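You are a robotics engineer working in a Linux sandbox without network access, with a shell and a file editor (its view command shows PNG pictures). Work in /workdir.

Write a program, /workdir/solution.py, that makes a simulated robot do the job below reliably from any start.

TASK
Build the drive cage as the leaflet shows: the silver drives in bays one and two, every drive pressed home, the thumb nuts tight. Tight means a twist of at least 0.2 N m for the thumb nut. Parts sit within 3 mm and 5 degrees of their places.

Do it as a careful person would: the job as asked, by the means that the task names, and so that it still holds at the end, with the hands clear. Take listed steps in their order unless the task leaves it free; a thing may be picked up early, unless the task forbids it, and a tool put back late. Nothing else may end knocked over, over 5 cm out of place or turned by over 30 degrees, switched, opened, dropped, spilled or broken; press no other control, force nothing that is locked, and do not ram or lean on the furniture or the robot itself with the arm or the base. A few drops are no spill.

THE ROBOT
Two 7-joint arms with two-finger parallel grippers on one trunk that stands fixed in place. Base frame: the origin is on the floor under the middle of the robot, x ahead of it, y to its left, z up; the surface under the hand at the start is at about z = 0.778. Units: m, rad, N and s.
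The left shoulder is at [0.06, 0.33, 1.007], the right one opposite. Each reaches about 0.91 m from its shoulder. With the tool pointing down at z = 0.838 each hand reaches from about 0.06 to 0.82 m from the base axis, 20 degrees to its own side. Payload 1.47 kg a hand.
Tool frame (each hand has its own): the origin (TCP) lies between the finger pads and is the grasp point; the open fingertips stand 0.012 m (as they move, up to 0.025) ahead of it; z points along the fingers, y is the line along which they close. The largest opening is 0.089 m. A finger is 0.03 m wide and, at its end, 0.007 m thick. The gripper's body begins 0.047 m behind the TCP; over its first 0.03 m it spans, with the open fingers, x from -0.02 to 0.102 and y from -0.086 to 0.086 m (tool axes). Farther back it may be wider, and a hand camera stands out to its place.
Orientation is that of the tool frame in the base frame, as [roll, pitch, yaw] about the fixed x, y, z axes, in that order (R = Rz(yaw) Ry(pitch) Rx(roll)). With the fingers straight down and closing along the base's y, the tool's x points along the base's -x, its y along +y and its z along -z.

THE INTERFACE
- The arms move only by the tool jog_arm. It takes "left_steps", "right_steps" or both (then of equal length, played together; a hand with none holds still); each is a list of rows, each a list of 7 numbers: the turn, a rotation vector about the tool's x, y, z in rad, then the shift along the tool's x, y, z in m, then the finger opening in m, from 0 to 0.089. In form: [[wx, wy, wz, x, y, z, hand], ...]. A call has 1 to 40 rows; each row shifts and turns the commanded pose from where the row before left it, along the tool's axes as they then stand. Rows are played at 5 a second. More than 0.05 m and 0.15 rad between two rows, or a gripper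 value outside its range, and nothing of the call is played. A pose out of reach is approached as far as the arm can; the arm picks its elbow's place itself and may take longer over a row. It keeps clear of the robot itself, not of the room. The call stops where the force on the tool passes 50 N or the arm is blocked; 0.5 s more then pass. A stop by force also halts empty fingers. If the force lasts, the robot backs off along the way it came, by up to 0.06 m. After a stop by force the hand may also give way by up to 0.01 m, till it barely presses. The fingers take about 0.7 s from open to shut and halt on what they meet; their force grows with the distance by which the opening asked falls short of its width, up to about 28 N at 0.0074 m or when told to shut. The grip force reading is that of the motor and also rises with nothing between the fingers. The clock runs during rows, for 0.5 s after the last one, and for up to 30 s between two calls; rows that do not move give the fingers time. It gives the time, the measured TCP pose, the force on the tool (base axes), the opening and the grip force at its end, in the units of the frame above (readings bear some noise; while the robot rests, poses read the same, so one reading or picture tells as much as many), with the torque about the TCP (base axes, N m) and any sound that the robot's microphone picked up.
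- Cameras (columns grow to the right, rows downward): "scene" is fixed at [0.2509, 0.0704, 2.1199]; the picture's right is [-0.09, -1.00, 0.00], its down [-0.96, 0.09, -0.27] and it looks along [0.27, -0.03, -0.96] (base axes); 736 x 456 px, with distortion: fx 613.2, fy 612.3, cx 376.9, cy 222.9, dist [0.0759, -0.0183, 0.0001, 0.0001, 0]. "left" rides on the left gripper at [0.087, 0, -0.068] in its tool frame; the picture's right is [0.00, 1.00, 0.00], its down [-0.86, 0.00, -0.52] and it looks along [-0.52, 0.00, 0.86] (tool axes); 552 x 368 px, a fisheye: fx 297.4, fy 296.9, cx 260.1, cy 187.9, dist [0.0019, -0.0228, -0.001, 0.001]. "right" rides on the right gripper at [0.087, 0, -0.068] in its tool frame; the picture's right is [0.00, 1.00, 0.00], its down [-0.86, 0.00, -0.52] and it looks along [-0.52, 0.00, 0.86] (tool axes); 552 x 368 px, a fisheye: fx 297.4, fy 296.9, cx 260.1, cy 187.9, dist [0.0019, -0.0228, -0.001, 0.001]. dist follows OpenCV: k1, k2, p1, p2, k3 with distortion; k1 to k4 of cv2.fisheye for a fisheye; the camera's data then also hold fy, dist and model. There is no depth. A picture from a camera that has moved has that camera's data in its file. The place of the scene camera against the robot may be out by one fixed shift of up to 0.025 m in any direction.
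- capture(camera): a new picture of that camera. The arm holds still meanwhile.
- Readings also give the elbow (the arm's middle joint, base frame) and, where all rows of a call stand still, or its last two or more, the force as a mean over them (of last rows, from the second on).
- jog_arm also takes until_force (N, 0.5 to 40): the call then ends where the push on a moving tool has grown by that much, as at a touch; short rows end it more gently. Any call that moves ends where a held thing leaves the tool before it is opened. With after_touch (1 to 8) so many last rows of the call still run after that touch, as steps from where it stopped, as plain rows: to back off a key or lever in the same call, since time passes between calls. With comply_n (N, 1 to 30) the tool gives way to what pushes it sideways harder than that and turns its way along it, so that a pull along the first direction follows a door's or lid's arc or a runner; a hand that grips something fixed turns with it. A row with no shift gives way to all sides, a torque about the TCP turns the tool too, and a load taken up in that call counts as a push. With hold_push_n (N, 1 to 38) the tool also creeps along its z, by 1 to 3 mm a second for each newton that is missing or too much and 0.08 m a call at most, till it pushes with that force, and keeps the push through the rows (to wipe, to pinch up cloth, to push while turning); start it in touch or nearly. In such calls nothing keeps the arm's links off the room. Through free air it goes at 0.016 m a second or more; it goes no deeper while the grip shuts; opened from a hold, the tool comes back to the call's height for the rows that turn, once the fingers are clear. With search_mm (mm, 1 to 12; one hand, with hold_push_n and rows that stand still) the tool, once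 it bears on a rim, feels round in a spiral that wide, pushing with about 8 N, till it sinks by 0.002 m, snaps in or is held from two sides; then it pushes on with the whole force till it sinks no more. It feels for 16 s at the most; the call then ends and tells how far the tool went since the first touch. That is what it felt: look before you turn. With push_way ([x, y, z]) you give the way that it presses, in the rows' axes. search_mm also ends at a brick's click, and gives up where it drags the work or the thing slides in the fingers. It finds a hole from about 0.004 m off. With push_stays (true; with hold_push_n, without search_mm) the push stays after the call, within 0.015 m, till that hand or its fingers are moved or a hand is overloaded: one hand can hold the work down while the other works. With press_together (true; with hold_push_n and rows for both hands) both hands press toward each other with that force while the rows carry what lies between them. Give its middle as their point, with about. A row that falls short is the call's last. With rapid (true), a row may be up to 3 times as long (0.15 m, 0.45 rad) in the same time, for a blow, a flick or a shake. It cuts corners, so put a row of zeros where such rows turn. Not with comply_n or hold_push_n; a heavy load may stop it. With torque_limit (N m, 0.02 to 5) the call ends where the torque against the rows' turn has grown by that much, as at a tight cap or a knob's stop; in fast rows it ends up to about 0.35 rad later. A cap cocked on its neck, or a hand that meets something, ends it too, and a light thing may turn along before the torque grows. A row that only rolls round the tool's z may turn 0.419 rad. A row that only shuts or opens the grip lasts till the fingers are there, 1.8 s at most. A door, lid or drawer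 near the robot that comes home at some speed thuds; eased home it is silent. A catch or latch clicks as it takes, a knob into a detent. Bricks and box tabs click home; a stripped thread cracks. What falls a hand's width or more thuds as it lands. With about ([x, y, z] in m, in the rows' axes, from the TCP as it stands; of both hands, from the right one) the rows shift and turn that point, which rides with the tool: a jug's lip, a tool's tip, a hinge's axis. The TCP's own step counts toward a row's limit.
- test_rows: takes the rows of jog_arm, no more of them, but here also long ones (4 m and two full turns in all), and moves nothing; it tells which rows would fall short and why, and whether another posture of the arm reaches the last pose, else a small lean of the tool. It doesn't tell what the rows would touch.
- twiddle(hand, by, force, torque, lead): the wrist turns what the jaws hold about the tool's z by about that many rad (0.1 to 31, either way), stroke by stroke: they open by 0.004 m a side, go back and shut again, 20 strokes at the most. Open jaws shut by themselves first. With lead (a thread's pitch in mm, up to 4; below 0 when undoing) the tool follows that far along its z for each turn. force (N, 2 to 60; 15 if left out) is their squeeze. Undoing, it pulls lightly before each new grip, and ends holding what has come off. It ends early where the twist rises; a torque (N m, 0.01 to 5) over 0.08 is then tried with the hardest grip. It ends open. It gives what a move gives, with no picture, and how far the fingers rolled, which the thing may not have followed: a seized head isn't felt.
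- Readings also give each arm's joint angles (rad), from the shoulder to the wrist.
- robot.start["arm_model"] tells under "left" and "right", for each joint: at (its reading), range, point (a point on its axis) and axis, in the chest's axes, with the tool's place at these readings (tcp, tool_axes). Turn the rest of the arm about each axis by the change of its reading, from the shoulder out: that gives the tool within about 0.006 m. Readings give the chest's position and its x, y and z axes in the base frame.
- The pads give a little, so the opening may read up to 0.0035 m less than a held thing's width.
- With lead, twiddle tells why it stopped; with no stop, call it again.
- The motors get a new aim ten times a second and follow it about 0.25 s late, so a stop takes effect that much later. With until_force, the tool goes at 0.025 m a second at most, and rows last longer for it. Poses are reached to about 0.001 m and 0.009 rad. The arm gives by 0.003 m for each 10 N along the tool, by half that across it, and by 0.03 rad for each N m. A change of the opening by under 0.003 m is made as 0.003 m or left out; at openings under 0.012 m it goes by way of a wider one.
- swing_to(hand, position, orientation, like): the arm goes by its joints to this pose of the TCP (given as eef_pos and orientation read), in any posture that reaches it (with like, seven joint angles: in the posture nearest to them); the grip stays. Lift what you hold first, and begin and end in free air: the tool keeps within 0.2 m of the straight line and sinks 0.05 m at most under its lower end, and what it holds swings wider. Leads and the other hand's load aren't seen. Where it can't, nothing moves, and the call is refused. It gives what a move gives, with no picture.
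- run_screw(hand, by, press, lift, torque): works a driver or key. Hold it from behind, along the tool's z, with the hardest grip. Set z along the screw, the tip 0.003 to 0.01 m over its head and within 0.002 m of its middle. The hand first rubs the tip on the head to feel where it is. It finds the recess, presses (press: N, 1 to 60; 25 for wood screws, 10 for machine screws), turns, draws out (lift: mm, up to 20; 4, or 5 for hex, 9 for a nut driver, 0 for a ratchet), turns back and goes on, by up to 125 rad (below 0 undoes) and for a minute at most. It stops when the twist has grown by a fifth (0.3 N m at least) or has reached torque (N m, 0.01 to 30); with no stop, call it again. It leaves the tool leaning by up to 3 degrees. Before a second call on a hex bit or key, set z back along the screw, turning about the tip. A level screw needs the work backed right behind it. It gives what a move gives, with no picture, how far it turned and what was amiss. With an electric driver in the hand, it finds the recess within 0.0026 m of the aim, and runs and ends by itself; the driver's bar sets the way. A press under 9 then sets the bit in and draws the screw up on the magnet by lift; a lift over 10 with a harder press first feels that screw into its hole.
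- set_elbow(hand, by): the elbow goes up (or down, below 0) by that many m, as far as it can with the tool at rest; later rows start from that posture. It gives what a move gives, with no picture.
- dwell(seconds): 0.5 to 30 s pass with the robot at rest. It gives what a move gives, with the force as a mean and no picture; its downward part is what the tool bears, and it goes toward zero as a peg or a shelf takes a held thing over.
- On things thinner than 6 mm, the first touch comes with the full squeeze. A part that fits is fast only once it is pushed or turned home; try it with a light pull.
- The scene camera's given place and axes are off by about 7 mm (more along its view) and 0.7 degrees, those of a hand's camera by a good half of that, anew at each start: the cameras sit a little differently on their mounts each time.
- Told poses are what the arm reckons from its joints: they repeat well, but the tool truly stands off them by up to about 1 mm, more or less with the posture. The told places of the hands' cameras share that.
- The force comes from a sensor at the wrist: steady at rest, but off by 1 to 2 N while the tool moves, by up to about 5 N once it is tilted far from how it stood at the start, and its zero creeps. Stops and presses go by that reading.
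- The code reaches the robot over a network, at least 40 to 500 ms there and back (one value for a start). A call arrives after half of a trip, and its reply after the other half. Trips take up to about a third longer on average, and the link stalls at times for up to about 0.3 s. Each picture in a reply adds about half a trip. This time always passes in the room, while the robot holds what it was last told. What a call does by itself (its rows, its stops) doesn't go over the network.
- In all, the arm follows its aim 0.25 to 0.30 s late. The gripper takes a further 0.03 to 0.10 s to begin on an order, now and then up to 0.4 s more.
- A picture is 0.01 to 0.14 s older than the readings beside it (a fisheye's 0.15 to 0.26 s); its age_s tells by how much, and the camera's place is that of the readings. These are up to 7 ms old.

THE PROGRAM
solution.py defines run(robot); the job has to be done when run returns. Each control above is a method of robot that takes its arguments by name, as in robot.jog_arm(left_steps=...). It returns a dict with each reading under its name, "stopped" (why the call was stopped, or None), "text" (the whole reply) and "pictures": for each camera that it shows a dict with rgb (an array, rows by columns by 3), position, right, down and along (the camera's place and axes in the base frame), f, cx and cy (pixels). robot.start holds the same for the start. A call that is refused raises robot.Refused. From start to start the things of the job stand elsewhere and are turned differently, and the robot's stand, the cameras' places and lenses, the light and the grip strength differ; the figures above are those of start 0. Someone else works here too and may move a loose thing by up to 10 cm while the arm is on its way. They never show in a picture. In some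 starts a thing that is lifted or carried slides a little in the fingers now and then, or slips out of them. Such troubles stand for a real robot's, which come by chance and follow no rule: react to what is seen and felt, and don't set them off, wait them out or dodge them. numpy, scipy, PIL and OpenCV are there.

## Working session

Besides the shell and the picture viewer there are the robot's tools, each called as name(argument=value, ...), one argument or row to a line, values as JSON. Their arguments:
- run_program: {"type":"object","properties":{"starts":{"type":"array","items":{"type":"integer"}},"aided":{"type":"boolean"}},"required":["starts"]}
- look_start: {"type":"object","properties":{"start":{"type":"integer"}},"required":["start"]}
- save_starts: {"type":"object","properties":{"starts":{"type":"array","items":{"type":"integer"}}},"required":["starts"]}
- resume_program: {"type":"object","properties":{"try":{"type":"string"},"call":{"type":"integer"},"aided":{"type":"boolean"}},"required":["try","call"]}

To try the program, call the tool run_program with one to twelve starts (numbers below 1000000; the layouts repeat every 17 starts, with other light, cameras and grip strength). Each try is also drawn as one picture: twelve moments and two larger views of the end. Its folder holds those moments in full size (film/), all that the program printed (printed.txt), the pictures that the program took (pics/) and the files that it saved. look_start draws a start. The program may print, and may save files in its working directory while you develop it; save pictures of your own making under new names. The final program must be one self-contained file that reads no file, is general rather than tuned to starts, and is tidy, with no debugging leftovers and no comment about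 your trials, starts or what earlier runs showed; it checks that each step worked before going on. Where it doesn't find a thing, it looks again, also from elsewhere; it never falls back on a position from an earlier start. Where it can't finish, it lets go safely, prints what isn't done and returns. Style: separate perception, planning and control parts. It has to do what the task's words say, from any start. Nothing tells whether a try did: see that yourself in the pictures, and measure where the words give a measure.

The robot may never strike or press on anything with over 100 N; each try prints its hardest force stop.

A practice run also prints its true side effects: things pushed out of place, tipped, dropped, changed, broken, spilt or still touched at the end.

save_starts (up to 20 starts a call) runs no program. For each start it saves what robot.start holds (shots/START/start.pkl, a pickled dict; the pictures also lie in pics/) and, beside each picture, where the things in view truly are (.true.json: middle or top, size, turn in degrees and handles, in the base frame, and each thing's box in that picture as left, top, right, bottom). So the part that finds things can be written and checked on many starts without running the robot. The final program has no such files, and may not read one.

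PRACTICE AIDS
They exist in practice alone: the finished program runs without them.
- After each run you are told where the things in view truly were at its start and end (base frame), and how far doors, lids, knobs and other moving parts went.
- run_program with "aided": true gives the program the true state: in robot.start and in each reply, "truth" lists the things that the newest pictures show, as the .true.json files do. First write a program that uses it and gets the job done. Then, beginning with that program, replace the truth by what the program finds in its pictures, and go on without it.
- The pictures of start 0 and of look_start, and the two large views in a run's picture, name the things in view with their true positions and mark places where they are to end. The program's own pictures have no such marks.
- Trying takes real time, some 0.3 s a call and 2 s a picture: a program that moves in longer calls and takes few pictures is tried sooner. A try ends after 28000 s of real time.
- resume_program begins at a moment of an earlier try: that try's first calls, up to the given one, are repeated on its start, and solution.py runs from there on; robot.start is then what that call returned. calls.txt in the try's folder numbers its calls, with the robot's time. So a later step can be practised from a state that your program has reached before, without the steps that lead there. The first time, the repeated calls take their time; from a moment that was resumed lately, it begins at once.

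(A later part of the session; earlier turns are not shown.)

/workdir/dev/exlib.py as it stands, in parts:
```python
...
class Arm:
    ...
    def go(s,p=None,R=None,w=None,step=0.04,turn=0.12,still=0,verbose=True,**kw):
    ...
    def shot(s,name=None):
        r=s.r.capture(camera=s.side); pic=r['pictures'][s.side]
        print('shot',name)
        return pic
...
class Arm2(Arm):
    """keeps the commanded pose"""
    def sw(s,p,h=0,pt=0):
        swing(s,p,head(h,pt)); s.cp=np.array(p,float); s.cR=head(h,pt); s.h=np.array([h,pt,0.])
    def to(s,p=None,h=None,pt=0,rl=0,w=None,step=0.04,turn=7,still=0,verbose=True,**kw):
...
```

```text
swing right [0.45, -0.1, 1.1] want [ 0.5331 -0.0818  0.      1.751  -0.      1.4724  0.533 ] 0.0 got [0.407, -0.082, 0.119, 1.749, 0.012, 1.475, 0.524] [ 0.4501 -0.1002  1.0998] [0.0829, -0.3131, 1.3029] None 9.4 2.62
right to [ 0.45 -0.02  1.08] [0. 0. 0.] err [0.4 0.2 0. ] [ 0.6  5.  -2. ] w 0.0 g 22.7 F [ 0.2 -0.4 -0.2] T [0.05 0.04 0.01] None 11.2 1.0 q3 0.201
shot 
right to [ 0.64 -0.05  1.06] [ 0. 30.  0.] err [ 0.  -0.2 -0.3] [ 3.1 -1.4  4.8] w 0.0 g 22.6 F [ 0.2  0.1 -0.4] T [ 0.   -0.05  0.01] None 13.5 1.3 q3 -0.007
shot 
right to [ 0.66 -0.35  1.06] [ 0. 30.  0.] err [0.  0.1 0.2] [ 1.4  0.6 -2.2] w 0.0 g 22.1 F [ 0.1 -0.1 -0.3] T [ 0.02 -0.04  0.02] None 16.4 1.4 q3 -0.201
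shot 
right to [ 0.46 -0.35  1.08] [0. 0. 0.] err [-0.1 -0.2 -0.4] [-1.6 -2.  -0. ] w 0.0 g 23.1 F [ 0.2 -0.2 -0.2] T [0.03 0.04 0.  ] None 18.9 1.4 q3 -0.171
shot 
right to [ 0.5  -0.2   1.02] [90.  0.  0.] err [ 0.3 -0.1 -0.1] [-3.   3.6 -3.8] w 0.0 g 22.1 F [ 0.2 -0.3 -0.1] T [0.05 0.03 0.  ] None 22.8 1.7 q3 -0.099
shot 
right to [ 0.5  -0.2   1.02] [-90.   0.   0.] err [1. 0. 0.] [-0.   1.6  1.8] w 0.0 g 22.2 F [ 0.2 -0.2 -0.1] T [0.03 0.04 0.  ] None 29.3 3.8 q3 0.007
shot 
right to [ 0.4  -0.33  1.1 ] [0. 0. 0.] err [ 0.8 -0.5  0.2] [5.6 0.  2. ] w 0.0 g 22.3 F [ 0.4 -0.2  0. ] T [ 0.03  0.07 -0.01] None 32.6 1.7 q3 -0.307
left to [0.66 0.33 1.06] [ 0. 30.  0.] err [-0.1  0.   0.1] [ 0.4 -0.4  4.2] w 0.0 g 22.9 F [1.3 0.4 0.5] T [-0.04  0.21 -0.01] None 35.2 1.4 q3 0.079
shot 
left to [0.64 0.08 1.06] [ 0. 30.  0.] err [-0.6  0.3 -0.4] [ 0.4 -0.4  4.2] w 0.0 g 23.3 F [1.5 0.5 0. ] T [-0.07  0.2  -0.03] None 37.9 1.7 q3 0.257
shot 
left to [0.45 0.15 1.08] [0. 0. 0.] err [-0.2  0.5  0. ] [-0.4 -5.  -0. ] w 0.0 g 23.0 F [0.1 0.1 0. ] T [-0.01  0.02  0.  ] None 40.4 1.7 q3 0.23
shot 
left to [0.52 0.22 1.02] [90.  0.  0.] err [0.5 0.7 0. ] [ 0.  -0.6  2.2] w 0.0 g 22.9 F [ 0.1 -0.1  0.1] T [0.02 0.02 0.01] None 44.3 2.6 q3 0.204
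shot 
left to [0.52 0.22 1.02] [-90.   0.   0.] err [ 0.1  0.8 -0.1] [ 0.  -3.6  0.8] w 0.0 g 22.8 F [0.5 0.2 0.3] T [-0.02  0.07  0.  ] None 50.8 4.5 q3 0.171
shot

start 9: the program ran to its end; ended at 56 s after 27 calls; force stops 0; side effects: none; picture: runs/007_start9/film.png
truly, at the start (base frame, m): cage floor middle [0.523, 0.045, 0.843], turned 170.0 degrees; backplane middle [0.662, 0.045, 0.793], turned -88.0 degrees; grooved wall middle [0.604, -0.145, 0.837], turned -90.0 degrees; grooved wall middle [0.656, -0.145, 0.837], turned 90.0 degrees; divider middle [0.49, 0.385, 0.822], turned -90.0 degrees; divider middle [0.49, 0.349, 0.822], turned -90.0 degrees; divider middle [0.49, 0.313, 0.822], turned -90.0 degrees; divider middle [0.49, 0.277, 0.822], turned -90.0 degrees; divider middle [0.49, 0.241, 0.822], turned -90.0 degrees; divider middle [0.49, 0.205, 0.822], turned -90.0 degrees; cage cover middle [0.438, -0.196, 0.792], turned 78.0 degrees; flash drive middle [0.615, 0.249, 0.832], turned -90.0 degrees; flash drive middle [0.615, 0.387, 0.832], turned -90.0 degrees; disk drive middle [0.615, 0.203, 0.832], turned -90.0 degrees; disk drive middle [0.615, 0.295, 0.832], turned -90.0 degrees; disk drive middle [0.615, 0.341, 0.832], turned -90.0 degrees
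truly, at the end (base frame, m): cage floor middle [0.523, 0.045, 0.843], turned 170.0 degrees; backplane middle [0.662, 0.045, 0.793], turned -88.0 degrees; grooved wall middle [0.604, -0.145, 0.837], turned -90.0 degrees; grooved wall middle [0.656, -0.145, 0.837], turned 90.0 degrees; divider middle [0.49, 0.385, 0.822], turned -90.0 degrees; divider middle [0.49, 0.349, 0.822], turned -90.0 degrees; divider middle [0.49, 0.313, 0.822], turned -90.0 degrees; divider middle [0.49, 0.277, 0.822], turned -90.0 degrees; divider middle [0.49, 0.241, 0.822], turned -90.0 degrees; divider middle [0.49, 0.205, 0.822], turned -90.0 degrees; cage cover middle [0.438, -0.196, 0.792], turned 78.0 degrees; flash drive middle [0.615, 0.249, 0.832], turned -90.0 degrees; flash drive middle [0.615, 0.387, 0.832], turned -90.0 degrees; disk drive middle [0.615, 0.203, 0.832], turned -90.0 degrees; disk drive middle [0.615, 0.295, 0.832], turned -90.0 degrees; disk drive middle [0.615, 0.341, 0.832], turned -90.0 degrees
 -0.01] stop None t 1.3 [] 0.61
right go [ 0.4538 -0.0913  1.13  ] err mm [-0.1  0.1 -0.6] rot mrad [0. 0. 0.] w 0.0888 F [ 0.2 -0.2 -0.6] T [0.03 0.02 0.  ] stop None t 2.6 [] 0.63
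swing left [0.4, 0.38, 1.1] want [-0.146  -0.447   0.      2.0891  0.      1.4997 -0.1459] 0.0 got [-0.134, -0.449, -0.009, 2.091, -0.002, 1.497, -0.141] [0.4001 0.3798 1.0999] [-0.0189, 0.32, 1.294] None 6.0 1.61
swing right [0.45, -0.1, 1.1] want [ 0.5326 -0.0817  0.      1.7512  0.      1.4723  0.5325] 0.0 got [0.347, -0.08, 0.18, 1.747, 0.012, 1.477, 0.525] [ 0.4496 -0.0993  1.1004] [0.083, -0.3119, 1.3029] None 10.4 2.53
right to [ 0.45 -0.02  1.08] [0. 0. 0.] err [ 0.   0.3 -0.4] [3.6 0.  2. ] w 0.0 g 20.6 F [-0.2  0.1  0. ] T [-0.02 -0.03  0.  ] None 12.3 0.9 q3 0.262
shot 
right to [ 0.64 -0.05  1.06] [ 0. 30.  0.] err [0.3 0.3 0. ] [3.1 1.6 3.8] w 0.0 g 20.2 F [ 0.  -0.2 -0.4] T [ 0.02 -0.02  0.01] None 15.1 1.7 q3 0.162
shot 
right to [ 0.66 -0.35  1.06] [ 0. 30.  0.] err [ 0.2 -0.1 -0.1] [ 1.4 -0.4  0.8] w 0.0 g 20.2 F [ 0.4 -0.2 -0.5] T [0.03 0.01 0.02] None 18.3 1.7 q3 -0.044
shot 
right to [ 0.46 -0.35  1.08] [0. 0. 0.] err [ 0.3 -0.1  0.4] [1.6 0.  2. ] w 0.0 g 20.5 F [ 0.4  0.1 -0.4] T [0.   0.06 0.  ] None 21.1 1.3 q3 -0.042
shot 
right to [ 0.5  -0.2   1.02] [90.  0.  0.] err [ 0.1 -0.2 -0.1] [-0.  -0.6 -1.8] w 0.0 g 20.2 F [-0.2 -0.2 -0.2] T [ 0.02 -0.02  0.  ] None 25.3 1.9 q3 0.037
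shot 
right to [ 0.5  -0.2   1.02] [-90.   0.   0.] err [0.5 0.2 0.7] [ 2.  -1.6  3.8] w 0.0 g 20.8 F [-0.1  0.  -0.1] T [ 0.01 -0.01  0.  ] None 32.1 3.9 q3 0.129
shot 
right to [ 0.4  -0.33  1.1 ] [0. 0. 0.] err [0.1 0.3 0.6] [ 3.6 -5.   0. ] w 0.0 g 20.1 F [0.2 0.  0. ] T [0.   0.04 0.  ] None 35.7 1.9 q3 -0.194
left to [0.66 0.33 1.06] [ 0. 30.  0.] err [0.2 0.1 0.1] [-1.4 -0.4  1.2] w 0.0 g 20.5 F [1.7 0.  0.3] T [-0.01  0.24  0.  ] None 38.4 2.0 q3 0.073
shot 
left to [0.64 0.08 1.06] [ 0. 30.  0.] err [-0.2  0.4  0.2] [-3.1 -0.4  0.2] w 0.0 g 21.2 F [ 1.6 -0.3  0.3] T [0.03 0.24 0.03] None 41.6 2.8 q3 0.253
shot 
left to [0.45 0.15 1.08] [0. 0. 0.] err [-0.2  0.9 -0.6] [-1.6 -1.  -1. ] w 0.0 g 20.4 F [ 0.2 -0.5 -0.3] T [0.07 0.04 0.  ] None 44.4 1.9 q3 0.223
shot 
left to [0.52 0.22 1.02] [90.  0.  0.] err [-0.1  0.4 -0.6] [ 0.  -1.6  2.2] w 0.0 g 21.3 F [ 0.1 -0.3  0.1] T [0.03 0.03 0.  ] None 48.6 2.8 q3 0.199
shot 
left to [0.52 0.22 1.02] [-90.   0.   0.] err [0.  0.6 0. ] [-2.  -5.6 -0.2] w 0.0 g 21.1 F [ 0.1 -0.2 -0.2] T [0.01 0.02 0.  ] None 55.4 5.0 q3 0.164
shot
```

```bash
cd /workdir; ls; cat dev/cam.py; cat dev/exlib.py; cat dev/mont.py; ls runs; ls runs/007_start0/pics | head -40
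```

```text
dev
pics
runs
shots
solution.py
start0
import numpy as np, cv2, json, pickle
class Cam:
    def __init__(s, p):
        s.p=np.array(p['position'],float)
        R=np.array([p['right'],p['down'],p['along']],float).T
        u,_,vt=np.linalg.svd(R); s.R=u@vt
        s.K=np.array([[p['f'],0,p['cx']],[0,p.get('fy',p['f']),p['cy']],[0,0,1]])
        s.d=np.array(p['dist'],float); s.fish=p['model']=='fisheye'; s.rgb=p.get('rgb')
    def proj(s,P):
        P=np.asarray(P,float); q=(P.reshape(-1,3)-s.p)@s.R
        if s.fish:
            r=np.hypot(q[:,0],q[:,1]); t=np.arctan2(r,q[:,2]); t2=t*t
            k=t*(1+t2*(s.d[0]+t2*(s.d[1]+t2*(s.d[2]+t2*s.d[3]))))/np.maximum(r,1e-12)
            uv=np.c_[q[:,0]*k*s.K[0,0]+s.K[0,2],q[:,1]*k*s.K[1,1]+s.K[1,2]]
        else:
            uv=cv2.projectPoints(q,np.zeros(3),np.zeros(3),s.K,s.d)[0].reshape(-1,2)
        return uv.reshape(P.shape[:-1]+(2,))
    def ray(s,uv):
        uv=np.asarray(uv,float).reshape(-1,1,2)
        n=(cv2.fisheye.undistortPoints(uv,s.K,s.d) if s.fish else cv2.undistortPoints(uv,s.K,s.d)).reshape(-1,2)
        v=np.c_[n,np.ones(len(n))]@s.R.T
        return v/np.linalg.norm(v,axis=1)[:,None]
    def onz(s,uv,z):
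        v=s.ray(uv); return s.p+v*((z-s.p[2])/v[:,2])[:,None]
def load(png):
    p=json.load(open(png[:-4]+'.json')); p['rgb']=cv2.imread(png)[:,:,::-1].copy(); return Cam(p)
def tri(cams,uvs):
    A=np.zeros((3,3));b=np.zeros(3)
    for c,uv in zip(cams,uvs):
        v=c.ray(uv)[0]; M=np.eye(3)-np.outer(v,v); A+=M;b+=M@c.p
    return np.linalg.solve(A,b)
import numpy as np, cv2, time
from scipy.spatial.transform import Rotation as Rot
np.set_printoptions(precision=4,suppress=True,linewidth=200)
DOWN=np.diag([-1.,1,-1])
def Rz(a): return Rot.from_euler('z',a).as_matrix()
def Ry(a): return Rot.from_euler('y',a).as_matrix()
def Rx(a): return Rot.from_euler('x',a).as_matrix()
def ori(yaw=0,pitch=0,roll=0): return Rz(np.radians(yaw))@Ry(np.radians(-pitch))@Rx(np.radians(roll))@DOWN
CAMP=np.array([0.087,0,-0.068]); CAMA=np.array([-0.517,0,0.856])
class Arm:
    def __init__(s,robot,side):
        s.r=robot; s.side=side; s.take(robot.start); s.w=min(0.089,s.width)
    def take(s,r):
        s.last=r; k=s.side+'_'
        s.p=np.array(r[k+'eef_pos']); s.R=Rot.from_euler('xyz',r[k+'orientation']).as_matrix()
        s.width=r[k+'width']; s.F=np.array(r[k+'wrist_force']); s.T=np.array(r[k+'wrist_torque']); s.q=r[k+'joint angles']
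    def rows(s,p0,R0,p,R,w,step=0.04,turn=0.12):
        rv=Rot.from_matrix(R0.T@R).as_rotvec()
        n=int(max(1,np.ceil(np.linalg.norm(p-p0)/step),np.ceil(np.linalg.norm(rv)/turn)))
        out=[]
        for i in range(n):
            Ri=R0@Rot.from_rotvec(rv*i/n).as_matrix()
            out.append([float(v) for v in (*(rv/n),*(Ri.T@(p-p0)/n),w)])
        return out
    def go(s,p=None,R=None,w=None,step=0.04,turn=0.12,still=0,verbose=True,**kw):
        p=s.p if p is None else np.array(p,float); R=s.R if R is None else R
        if w is not None: s.w=w
        rows=s.rows(s.p,s.R,p,R,s.w,step,turn)+[[0,0,0,0,0,0,s.w]]*still
        for i in range(0,len(rows),40):
            t=time.time()
            r=s.r.jog_arm(**{s.side+'_steps':rows[i:i+40]},**kw); s.take(r)
        if verbose: print(s.side,'go',p,'err mm',(s.p-p)*1000,'rot mrad',Rot.from_matrix(s.R@R.T).as_rotvec()*1000,'w',s.width,'F',s.F,'T',s.T,'stop',r['stopped'],'t',r['t'],list(r['pictures']),round(time.time()-t,2))
        return r
    def look(s,P,d,R,name=None):
        s.go(np.array(P)-R@(CAMP+d*CAMA),R)
        return s.shot(name)
    def shot(s,name=None):
        r=s.r.capture(camera=s.side); pic=r['pictures'][s.side]
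        print('shot',name)
        return pic
def head(h=0,pitch=0,roll=0):
    """tool down, camera side toward heading h; pitch>0 swings the fingers toward the camera side"""
    return Rz(np.radians(h))@Ry(np.radians(-pitch))@Rx(np.radians(roll))@np.diag([1.,-1,-1])
class Kin:
    def __init__(s,start,side):
        m=start['arm_model'][side]; s.q0=np.array(m['at']); s.rng=np.array(m['range']); c=np.array(start['chest position'])
        s.pt=np.array(m['point'])+c; s.ax=np.array(m['axis']); s.ax/=np.linalg.norm(s.ax,axis=1)[:,None]
        s.tcp=np.array(m['tcp'])+c; s.R0=Rot.from_matrix(np.array(m['tool_axes']).T).as_matrix()
    def fk(s,q):
        R=np.eye(3); t=np.zeros(3); P=[];A=[]
        for i in range(7):
            P.append(R@s.pt[i]+t); A.append(R@s.ax[i])
            Ri=cv2.Rodrigues(s.ax[i]*(q[i]-s.q0[i]))[0]
            t=t+R@(s.pt[i]-Ri@s.pt[i]); R=R@Ri
        return R@s.tcp+t,R@s.R0,np.array(P),np.array(A)
    def ik(s,p,R):
        d=p-s.pt[0]; az=np.arctan2(d[1],d[0]); q=np.array([az*s.ax[0][2],0.1,0,1.7,0,1.3,0.])
        _,R1,_,A=s.fk(q); 
        q[6]=np.clip(np.arctan2(np.cross(R1[:,0],R[:,0])@A[6],R1[:,0]@R[:,0]),-3,3)
        free=[0,1,3,4,5,6]
        for it in range(100):
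            p1,R1,P,A=s.fk(q); e=np.r_[p-p1,0.3*Rot.from_matrix(R@R1.T).as_rotvec()]
            if np.linalg.norm(e)<1e-5: break
            J=np.c_[np.cross(A,p1-P),0.3*A].T[:,free]
            dq=J.T@np.linalg.solve(J@J.T+1e-4*np.eye(6),e); dq*=min(1,0.3/np.abs(dq).max())
            q[free]+=dq; q=np.clip(q,s.rng[:,0],s.rng[:,1])
        return q,np.linalg.norm(e)
def swing(a,p,R):
    k=Kin(a.r.start,a.side); q,e=k.ik(np.array(p,float),R)
    t=time.time()
    r=a.r.swing_to(hand=a.side,position=[float(v) for v in p],orientation=[float(v) for v in Rot.from_matrix(R).as_euler('xyz')],like=[float(v) for v in q]); a.take(r)
    print('swing',a.side,p,'want',q,round(e,4),'got',a.q,a.p,r[a.side+'_elbow'],r['stopped'],r['t'],round(time.time()-t,2))
class Arm2(Arm):
    """keeps the commanded pose"""
    def sw(s,p,h=0,pt=0):
        swing(s,p,head(h,pt)); s.cp=np.array(p,float); s.cR=head(h,pt); s.h=np.array([h,pt,0.])
    def to(s,p=None,h=None,pt=0,rl=0,w=None,step=0.04,turn=7,still=0,verbose=True,**kw):
        p=s.cp if p is None else np.array(p,float); a=s.h if h is None else np.array([h,pt,rl],float)
        if w is not None: s.w=w
        n=int(max(1,np.ceil(np.linalg.norm(p-s.cp)/step-1e-6),np.ceil(np.linalg.norm(a-s.h)/turn)))
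        rows=[]; p0,R0=s.cp,s.cR
        for i in range(1,n+1):
            pi=s.cp+(p-s.cp)*i/n; Ri=head(*(s.h+(a-s.h)*i/n))
            rows.append([float(v) for v in (*Rot.from_matrix(R0.T@Ri).as_rotvec(),*(R0.T@(pi-p0)),s.w)]); p0,R0=pi,Ri
        rows+=[[0,0,0,0,0,0,s.w]]*still
        t=time.time()
        for i in range(0,len(rows),40):
            r=s.r.jog_arm(**{s.side+'_steps':rows[i:i+40]},**kw); s.take(r)
            if r['stopped']: break
        s.cp,s.cR,s.h=p,R0,a
        if verbose: print(s.side,'to',p,a,'err',np.round((s.p-p)*1000,1),np.round(Rot.from_matrix(s.R@R0.T).as_rotvec()*1000,1),'w',s.width,'g',r[s.side+'_finger_force'],'F',s.F,'T',s.T,r['stopped'],r['t'],round(time.time()-t,1),'q3',s.q[2])
        if r['stopped']: s.cp,s.cR=s.p,s.R
        return r
    def view(s,P,d,h,pt=0,name=''):
        s.to(np.array(P)-head(h,pt)@(CAMP+d*CAMA),h,pt); return s.shot(name)
import sys,cv2,numpy as np
# mont.py out scale cols files...
out,sc,cols=sys.argv[1],float(sys.argv[2]),int(sys.argv[3]); fs=sys.argv[4:]
ims=[]
for f in fs:
    rot=f.endswith('@'); f=f.rstrip('@'); g=1
    if '^' in f: f,g=f.split('^'); g=float(g)
    crop=None
    if ':' in f: f,c=f.split(':'); crop=[int(v) for v in c.split(',')]
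    im=cv2.imread(f)
    if crop: im=im[crop[1]:crop[3],crop[0]:crop[2]]
    if g!=1: im=(255*(im/255.)**g).astype(np.uint8)
    if rot: im=im[::-1,::-1].copy()
    im=cv2.resize(im,None,fx=sc,fy=sc,interpolation=cv2.INTER_CUBIC)
    cv2.putText(im,f.split('/')[-1][:-4],(3,14),0,0.5,(0,255,255),1); ims.append(im)
H=max(i.shape[0] for i in ims);W=max(i.shape[1] for i in ims)
ims=[cv2.copyMakeBorder(i,0,H-i.shape[0],0,W-i.shape[1],0) for i in ims]
while len(ims)%cols: ims.append(ims[0]*0)
cv2.imwrite(out,np.vstack([np.hstack(ims[i:i+cols]) for i in range(0,len(ims),cols)]))
002_start2
003_start2
004_start2
005_start2
006_start2
007_start0
007_start1
007_start3
007_start4
007_start5
007_start6
007_start7
007_start8
007_start9
000_left.json
000_left.png
000_right.json
000_right.png
000_scene.json
000_scene.png
008_right.json
008_right.png
010_right.json
010_right.png
013_right.json
013_right.png
015_right.json
015_right.png
018_right.json
018_right.png
021_right.json
021_right.png
025_left.json
025_left.png
027_left.json
027_left.png
030_left.json
030_left.png
032_left.json
032_left.png
035_left.json
035_left.png
```

```bash
cd /workdir; cat dev/ba.py dev/ortho.py; cat shots/2/pics/000_scene.true.json | head -c 3500; ls shots/2 shots/2/pics; tail -n 40 solution.py
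```

```text
import sys,glob; sys.path.insert(0,'/workdir/dev')
from cam import *
from scipy.optimize import least_squares
from scipy.spatial.transform import Rotation as Rot
import copy
np.set_printoptions(precision=4,suppress=True,linewidth=200)
def adj(c,x):
    d=copy.copy(c); d.p=c.p+c.R@x[:3]; d.R=c.R@Rot.from_rotvec(x[3:6]).as_matrix(); return d
def calib(files):
    cams=[load(f) for f in files]
    sift=cv2.SIFT_create(contrastThreshold=0.02,enable_precise_upscale=True); F=[]
    for c in cams:
        k,d=sift.detectAndCompute(cv2.cvtColor(c.rgb,cv2.COLOR_RGB2GRAY),None)
        uv=np.array([p.pt for p in k]); F.append((c.ray(uv)@c.R,d))
    A=[]
    for i in range(len(cams)):
        for j in range(i):
            if np.linalg.norm(cams[i].p-cams[j].p)<0.03: continue
            m=cv2.BFMatcher().knnMatch(F[i][1],F[j][1],k=2)
            for a,b in m:
                if a.distance<0.7*b.distance and np.linalg.norm(F[i][0][a.queryIdx]-F[j][0][a.trainIdx])>0.02: A.append((i,j,*F[i][0][a.queryIdx],*F[j][0][a.trainIdx]))
    A=np.array(A); I=A[:,0].astype(int);J=A[:,1].astype(int)
    P=np.array([c.p for c in cams]);R=np.array([c.R for c in cams])
    def res(x):
        p=P+R@x[:3]; Q=R@Rot.from_rotvec(x[3:]).as_matrix()
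        a=np.einsum('nij,nj->ni',Q[I],A[:,2:5]); b=np.einsum('nij,nj->ni',Q[J],A[:,5:8]); t=p[I]-p[J]; t/=np.linalg.norm(t,axis=1)[:,None]
        e=np.einsum('ni,ni->n',np.cross(a,b),t); s=np.sqrt(np.sum(np.cross(a,t)**2,1)+np.sum(np.cross(b,t)**2,1))
        return e/s*297
    x=np.zeros(6)
    for s in (5,2,1,0.5): r=least_squares(res,x,loss='cauchy',f_scale=s,x_scale=0.001); x=r.x
    e=res(x); ok=abs(e)<1.5
    print(len(e),ok.sum(),'rms',e[ok].std(),'x',x*1000,'sd',np.sqrt(np.diag(np.linalg.inv(r.jac.T@r.jac)))*0.5*1000)
    return x
if __name__=='__main__':
    out={}
    for side in ('right','left'):
        for run in ('003','004','005','00[345]'):
            fs=sorted(glob.glob(f'runs/{run}_start2/pics/*_{side}.png'))
            print(side,run,len(fs)); out[side]=calib(fs)
    pickle.dump(out,open('dev/mount2.pkl','wb'))
import sys; sys.path.insert(0,'/workdir/dev')
from ba import *
M2={'right':np.array([4.2,0.0,-6.3,1.0,7.5,0.5])/1000,'left':np.array([0.3,-0.6,3.3,-1.5,-10.8,-1.1])/1000}
def ld(f,M=M2): return adj(load(f),M['right' if 'right' in f else 'left'])
def frame(x,y,yaw,z=0.778):
    return np.array([x,y,z]),Rot.from_euler('z',yaw,degrees=True).as_matrix()
def ortho(c,fr,ax,val,ur,vr,s=5,g=1,grid=10,gain=1):
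    """plane: ax='z' -> u=X,v=Y ; 'y' -> u=X,v=Z ; 'x' -> u=Y,v=Z ; mm"""
    u=np.arange(ur[0]*s,ur[1]*s+1)/s; v=np.arange(vr[1]*s,vr[0]*s-1,-1)/s
    U,V=np.meshgrid(u,v); W=np.full_like(U,val)
    P=np.stack({'z':(U,V,W),'y':(U,W,V),'x':(W,U,V)}[ax],-1)/1000@fr[1].T+fr[0]
    uv=c.proj(P).astype(np.float32)
    im=cv2.remap(c.rgb[:,:,::-1],uv[...,0],uv[...,1],cv2.INTER_CUBIC)
    im=np.clip(255*gain*(im/255.)**g,0,255).astype(np.uint8).copy()
    for a in range(int(np.ceil(ur[0]/grid))*grid,ur[1]+1,grid):
        cv2.putText(im,str(a),(int((a-ur[0])*s)-8,10),0,0.35,(0,255,255),1)
        for b in range(int(np.ceil(vr[0]/grid))*grid,vr[1]+1,grid):
            cv2.drawMarker(im,(int((a-ur[0])*s),int((vr[1]-b)*s)),(0,0,255),cv2.MARKER_CROSS,5,1)
    for b in range(int(np.ceil(vr[0]/grid))*grid,vr[1]+1,grid): cv2.putText(im,str(b),(0,int((vr[1]-b)*s)+4),0,0.35,(0,255,255),1)
    return im
def sheet(ims,cols,out):
    H=max(i.shape[0] for i in ims);W=max(i.shape[1] for i in ims)
    ims=[cv2.copyMakeBorder(i,0,H-i.shape[0]+3,0,W-i.shape[1]+3,0) for i in ims]
    while len(ims)%cols: ims.append(ims[0]*0)
    cv2.imwrite(out,np.vstack([np.hstack(ims[i:i+cols]) for i in range(0,len(ims),cols)]))
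{"time_s": 0.0, "things": [{"name": "cage floor", "centre": [0.547, 0.038, 0.843], "size": [0.152, 0.116, 0.13], "yaw": -90.0, "tilt": 0, "foot_top_z": [0.778, 0.908], "box": [336, 115, 435, 227]}, {"name": "backplane", "centre": [0.662, 0.052, 0.793], "size": [0.116, 0.058, 0.01], "yaw": -87.0, "tilt": 0, "foot_top_z": [0.788, 0.798], "box": [310, 111, 373, 170]}, {"name": "grooved wall", "centre": [0.604, -0.145, 0.837], "size": [0.145, 0.013, 0.11], "yaw": -90.0, "tilt": 0, "foot_top_z": [0.782, 0.892], "box": [407, 68, 448, 122]}, {"name": "grooved wall", "centre": [0.656, -0.145, 0.837], "size": [0.145, 0.013, 0.11], "yaw": 90.0, "tilt": 0, "foot_top_z": [0.782, 0.892], "box": [389, 31, 451, 103]}, {"name": "divider", "centre": [0.49, 0.385, 0.822], "size": [0.003, 0.076, 0.08], "yaw": -90.0, "tilt": 0, "foot_top_z": [0.782, 0.862], "box": [237, 302, 273, 339]}, {"name": "divider", "centre": [0.49, 0.349, 0.822], "size": [0.003, 0.076, 0.08], "yaw": -90.0, "tilt": 0, "foot_top_z": [0.782, 0.862], "box": [253, 288, 290, 326]}, {"name": "divider", "centre": [0.49, 0.313, 0.822], "size": [0.003, 0.076, 0.08], "yaw": -90.0, "tilt": 0, "foot_top_z": [0.782, 0.862], "box": [271, 274, 306, 311]}, {"name": "divider", "centre": [0.49, 0.277, 0.822], "size": [0.003, 0.076, 0.08], "yaw": -90.0, "tilt": 0, "foot_top_z": [0.782, 0.862], "box": [287, 260, 320, 298]}, {"name": "divider", "centre": [0.49, 0.241, 0.822], "size": [0.003, 0.076, 0.08], "yaw": -90.0, "tilt": 0, "foot_top_z": [0.782, 0.862], "box": [304, 247, 336, 285]}, {"name": "divider", "centre": [0.49, 0.205, 0.822], "size": [0.003, 0.076, 0.08], "yaw": -90.0, "tilt": 0, "foot_top_z": [0.782, 0.862], "box": [320, 234, 352, 273]}, {"name": "cage cover", "centre": [0.481, -0.18, 0.792], "size": [0.152, 0.104, 0.029],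 "yaw": -97.0, "tilt": 0, "foot_top_z": [0.778, 0.807], "box": [445, 94, 538, 175]}, {"name": "flash drive", "centre": [0.615, 0.249, 0.832], "size": [0.015, 0.07, 0.1], "yaw": -90.0, "tilt": 0, "foot_top_z": [0.782, 0.882], "box": [251, 193, 290, 237]}, {"name": "flash drive", "centre": [0.615, 0.387, 0.832], "size": [0.015, 0.07, 0.1], "yaw": -90.0, "tilt": 0, "foot_top_z": [0.782, 0.882], "box": [185, 244, 231, 287]}, {"name": "disk drive", "centre": [0.615, 0.203, 0.832], "size": [0.015, 0.07, 0.1], "yaw": -90.0, "tilt": 0, "foot_top_z": [0.782, 0.882], "box": [273, 176, 310, 221]}, {"name": "disk drive", "centre": [0.615, 0.295, 0.832], "size": [0.015, 0.07, 0.1], "yaw": -90.0, "tilt": 0, "foot_top_z": [0.782, 0.882], "box": [230, 210, 271, 253]}, {"name": "disk drive", "centre": [0.615, 0.341, 0.832], "size": [0.015, 0.07, 0.1], "yaw": -90.0, "tilt": 0, "foot_top_z": [0.782, 0.882], "box": [208, 227, 251, 270]}]}shots/2:
pics
start.pkl

shots/2/pics:
000_left.json
000_left.png
000_left.true.json
000_right.json
000_right.png
000_right.true.json
000_scene.json
000_scene.png
000_scene.true.json
    """keeps the commanded pose"""
    def sw(s,p,h=0,pt=0):
        swing(s,p,head(h,pt)); s.cp=np.array(p,float); s.cR=head(h,pt); s.h=np.array([h,pt,0.])
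    def to(s,p=None,h=None,pt=0,rl=0,w=None,step=0.04,turn=7,still=0,verbose=True,**kw):
        p=s.cp if p is None else np.array(p,float); a=s.h if h is None else np.array([h,pt,rl],float)
        if w is not None: s.w=w
        n=int(max(1,np.ceil(np.linalg.norm(p-s.cp)/step-1e-6),np.ceil(np.linalg.norm(a-s.h)/turn)))
        rows=[]; p0,R0=s.cp,s.cR
        for i in range(1,n+1):
            pi=s.cp+(p-s.cp)*i/n; Ri=head(*(s.h+(a-s.h)*i/n))
            rows.append([float(v) for v in (*Rot.from_matrix(R0.T@Ri).as_rotvec(),*(R0.T@(pi-p0)),s.w)]); p0,R0=pi,Ri
        rows+=[[0,0,0,0,0,0,s.w]]*still
        t=time.time()
        for i in range(0,len(rows),40):
            r=s.r.jog_arm(**{s.side+'_steps':rows[i:i+40]},**kw); s.take(r)
            if r['stopped']: break
        s.cp,s.cR,s.h=p,R0,a
        if verbose: print(s.side,'to',p,a,'err',np.round((s.p-p)*1000,1),np.round(Rot.from_matrix(s.R@R0.T).as_rotvec()*1000,1),'w',s.width,'g',r[s.side+'_finger_force'],'F',s.F,'T',s.T,r['stopped'],r['t'],round(time.time()-t,1),'q3',s.q[2])
        if r['stopped']: s.cp,s.cR=s.p,s.R
        return r
    def view(s,P,d,h,pt=0,name=''):
        s.to(np.array(P)-head(h,pt)@(CAMP+d*CAMA),h,pt); return s.shot(name)
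def run(robot):
    L=Arm2(robot,'left'); A=Arm2(robot,'right')
    def see(a,p,h,pt=0,rl=0,w=None,name=''):
        a.to(p,h,pt,rl,w=w,still=3); a.shot(name)
    L.go(L.p*[1,1,0]+[0,0,1.13]); A.go(A.p*[1,1,0]+[0,0,1.13])
    L.sw([0.40,0.38,1.10]); A.sw([0.45,-0.1,1.10])
    see(A,[0.45,-0.02,1.08],0,w=0.0)
    see(A,[0.64,-0.05,1.06],0,30)
    see(A,[0.66,-0.35,1.06],0,30)
    see(A,[0.46,-0.35,1.08],0)
    see(A,[0.50,-0.2,1.02],90)
    see(A,[0.50,-0.2,1.02],-90)
    A.to([0.4,-0.33,1.1],0)
    see(L,[0.66,0.33,1.06],0,30,w=0.0)
    see(L,[0.64,0.08,1.06],0,30)
    see(L,[0.45,0.15,1.08],0)
    see(L,[0.52,0.22,1.02],90)
    see(L,[0.52,0.22,1.02],-90)
```

```bash
cd /workdir; python3 dev/mont.py pics/m.png 0.8 3 runs/007_start0/pics/0{08,10,13,15,18,21}_right.png runs/007_start0/pics/0{25,27,30,32,35}_left.png; ls start0 start0/pics
```

```text
start0:
pics

start0/pics:
000_left.json
000_left.png
000_right.json
000_right.png
000_scene.json
000_scene.png
```

View /workdir/pics/m.png

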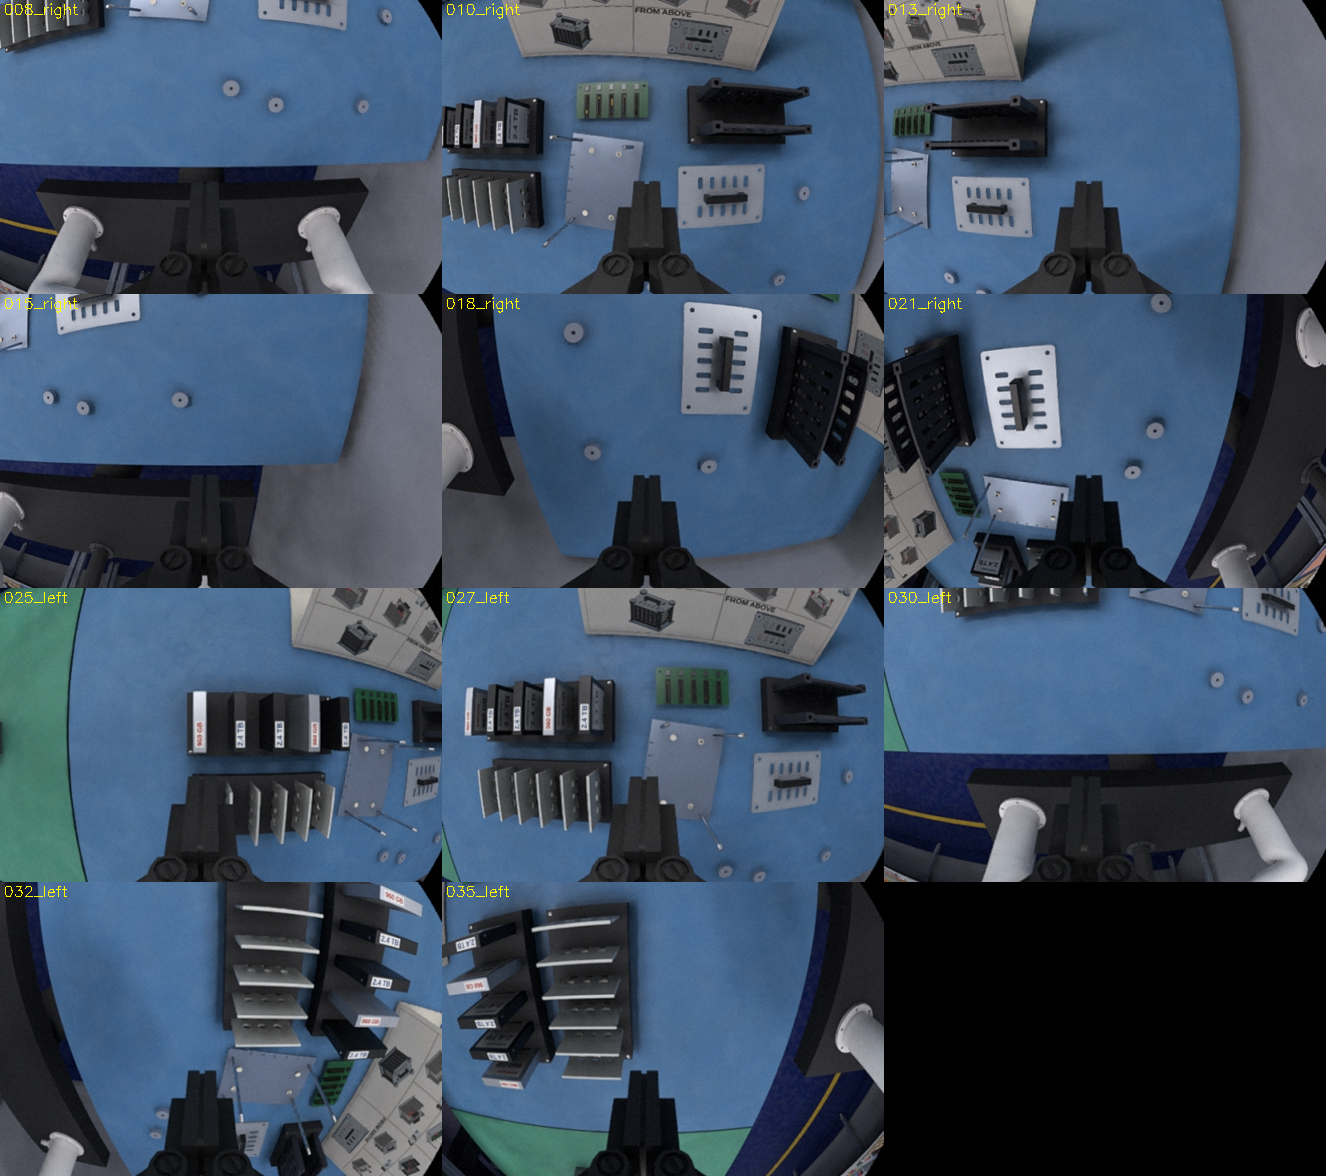

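```bash
cd /workdir; cat >> dev/exlib.py <<'EOF'
def truth(robot,names=None,cam='scene',show=True):
    r=robot.capture(camera=cam); T=r['truth']
    if isinstance(T,dict): T=T.get('things',T)
    if show:
        for t in T:
            if names is None or any(n in t['name'] for n in names): print('  T',{k:v for k,v in t.items() if k not in('box','size')})
    return T
def said(r):
    import re
    txt=r['text']
    return ' | '.join(l for l in txt.split('\n') if not re.match(r'^(t|left_|right_|chest)',l))[:600]
def adopt(a):
    """take over the measured pose as the commanded one"""
    a.cp,a.cR=a.p.copy(),a.R.copy()
    M=a.R@np.diag([1.,-1,-1]); h,p,r=Rot.from_matrix(M).as_euler('ZYX',degrees=True); a.h=np.array([h,-p,r])
EOF
cat dev/exlib.py > solution.py; cat >> solution.py <<'EOF'
def run(robot):
    L=Arm2(robot,'left'); A=Arm2(robot,'right')
    L.go(L.p*[1,1,0]+[0,0,1.13],verbose=False); A.go(A.p*[1,1,0]+[0,0,1.13],verbose=False)
    L.sw([0.45,0.25,1.10]); A.sw([0.40,-0.3,1.10])
    L.to([0.662,0.052,0.95],3,w=0.014)
    L.to([0.662-0.008,0.052,0.84],3,still=3); L.shot()
    r=L.to([0.662-0.008,0.052,0.80],3,step=0.003,until_force=4); print(said(r))
    L.to(L.p+[0,0,0.002],3,still=3); L.shot()
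    L.to(None,3,w=0.0,still=3)
    L.to(L.cp+[0,0,0.03],3,still=3); L.shot()
    truth(robot,['backplane','floor'],'left')
    L.to([0.66,0.052,0.96],3)
    L.to([0.547-0.008,0.038,0.96],0)
    L.to([0.547-0.008,0.038,0.835],0,still=3); L.shot()
    truth(robot,['backplane','floor'],'left')
    r=L.to([0.547-0.008,0.038,0.80],0,step=0.003,until_force=4); print(said(r))
    truth(robot,['backplane','floor'],'left')
    for i in range(6):
        r=L.to(L.cp-[0,0,0.0015],0,still=2); print(said(r))
    truth(robot,['backplane','floor'],'left')
EOF
```

```text
(no output)
```

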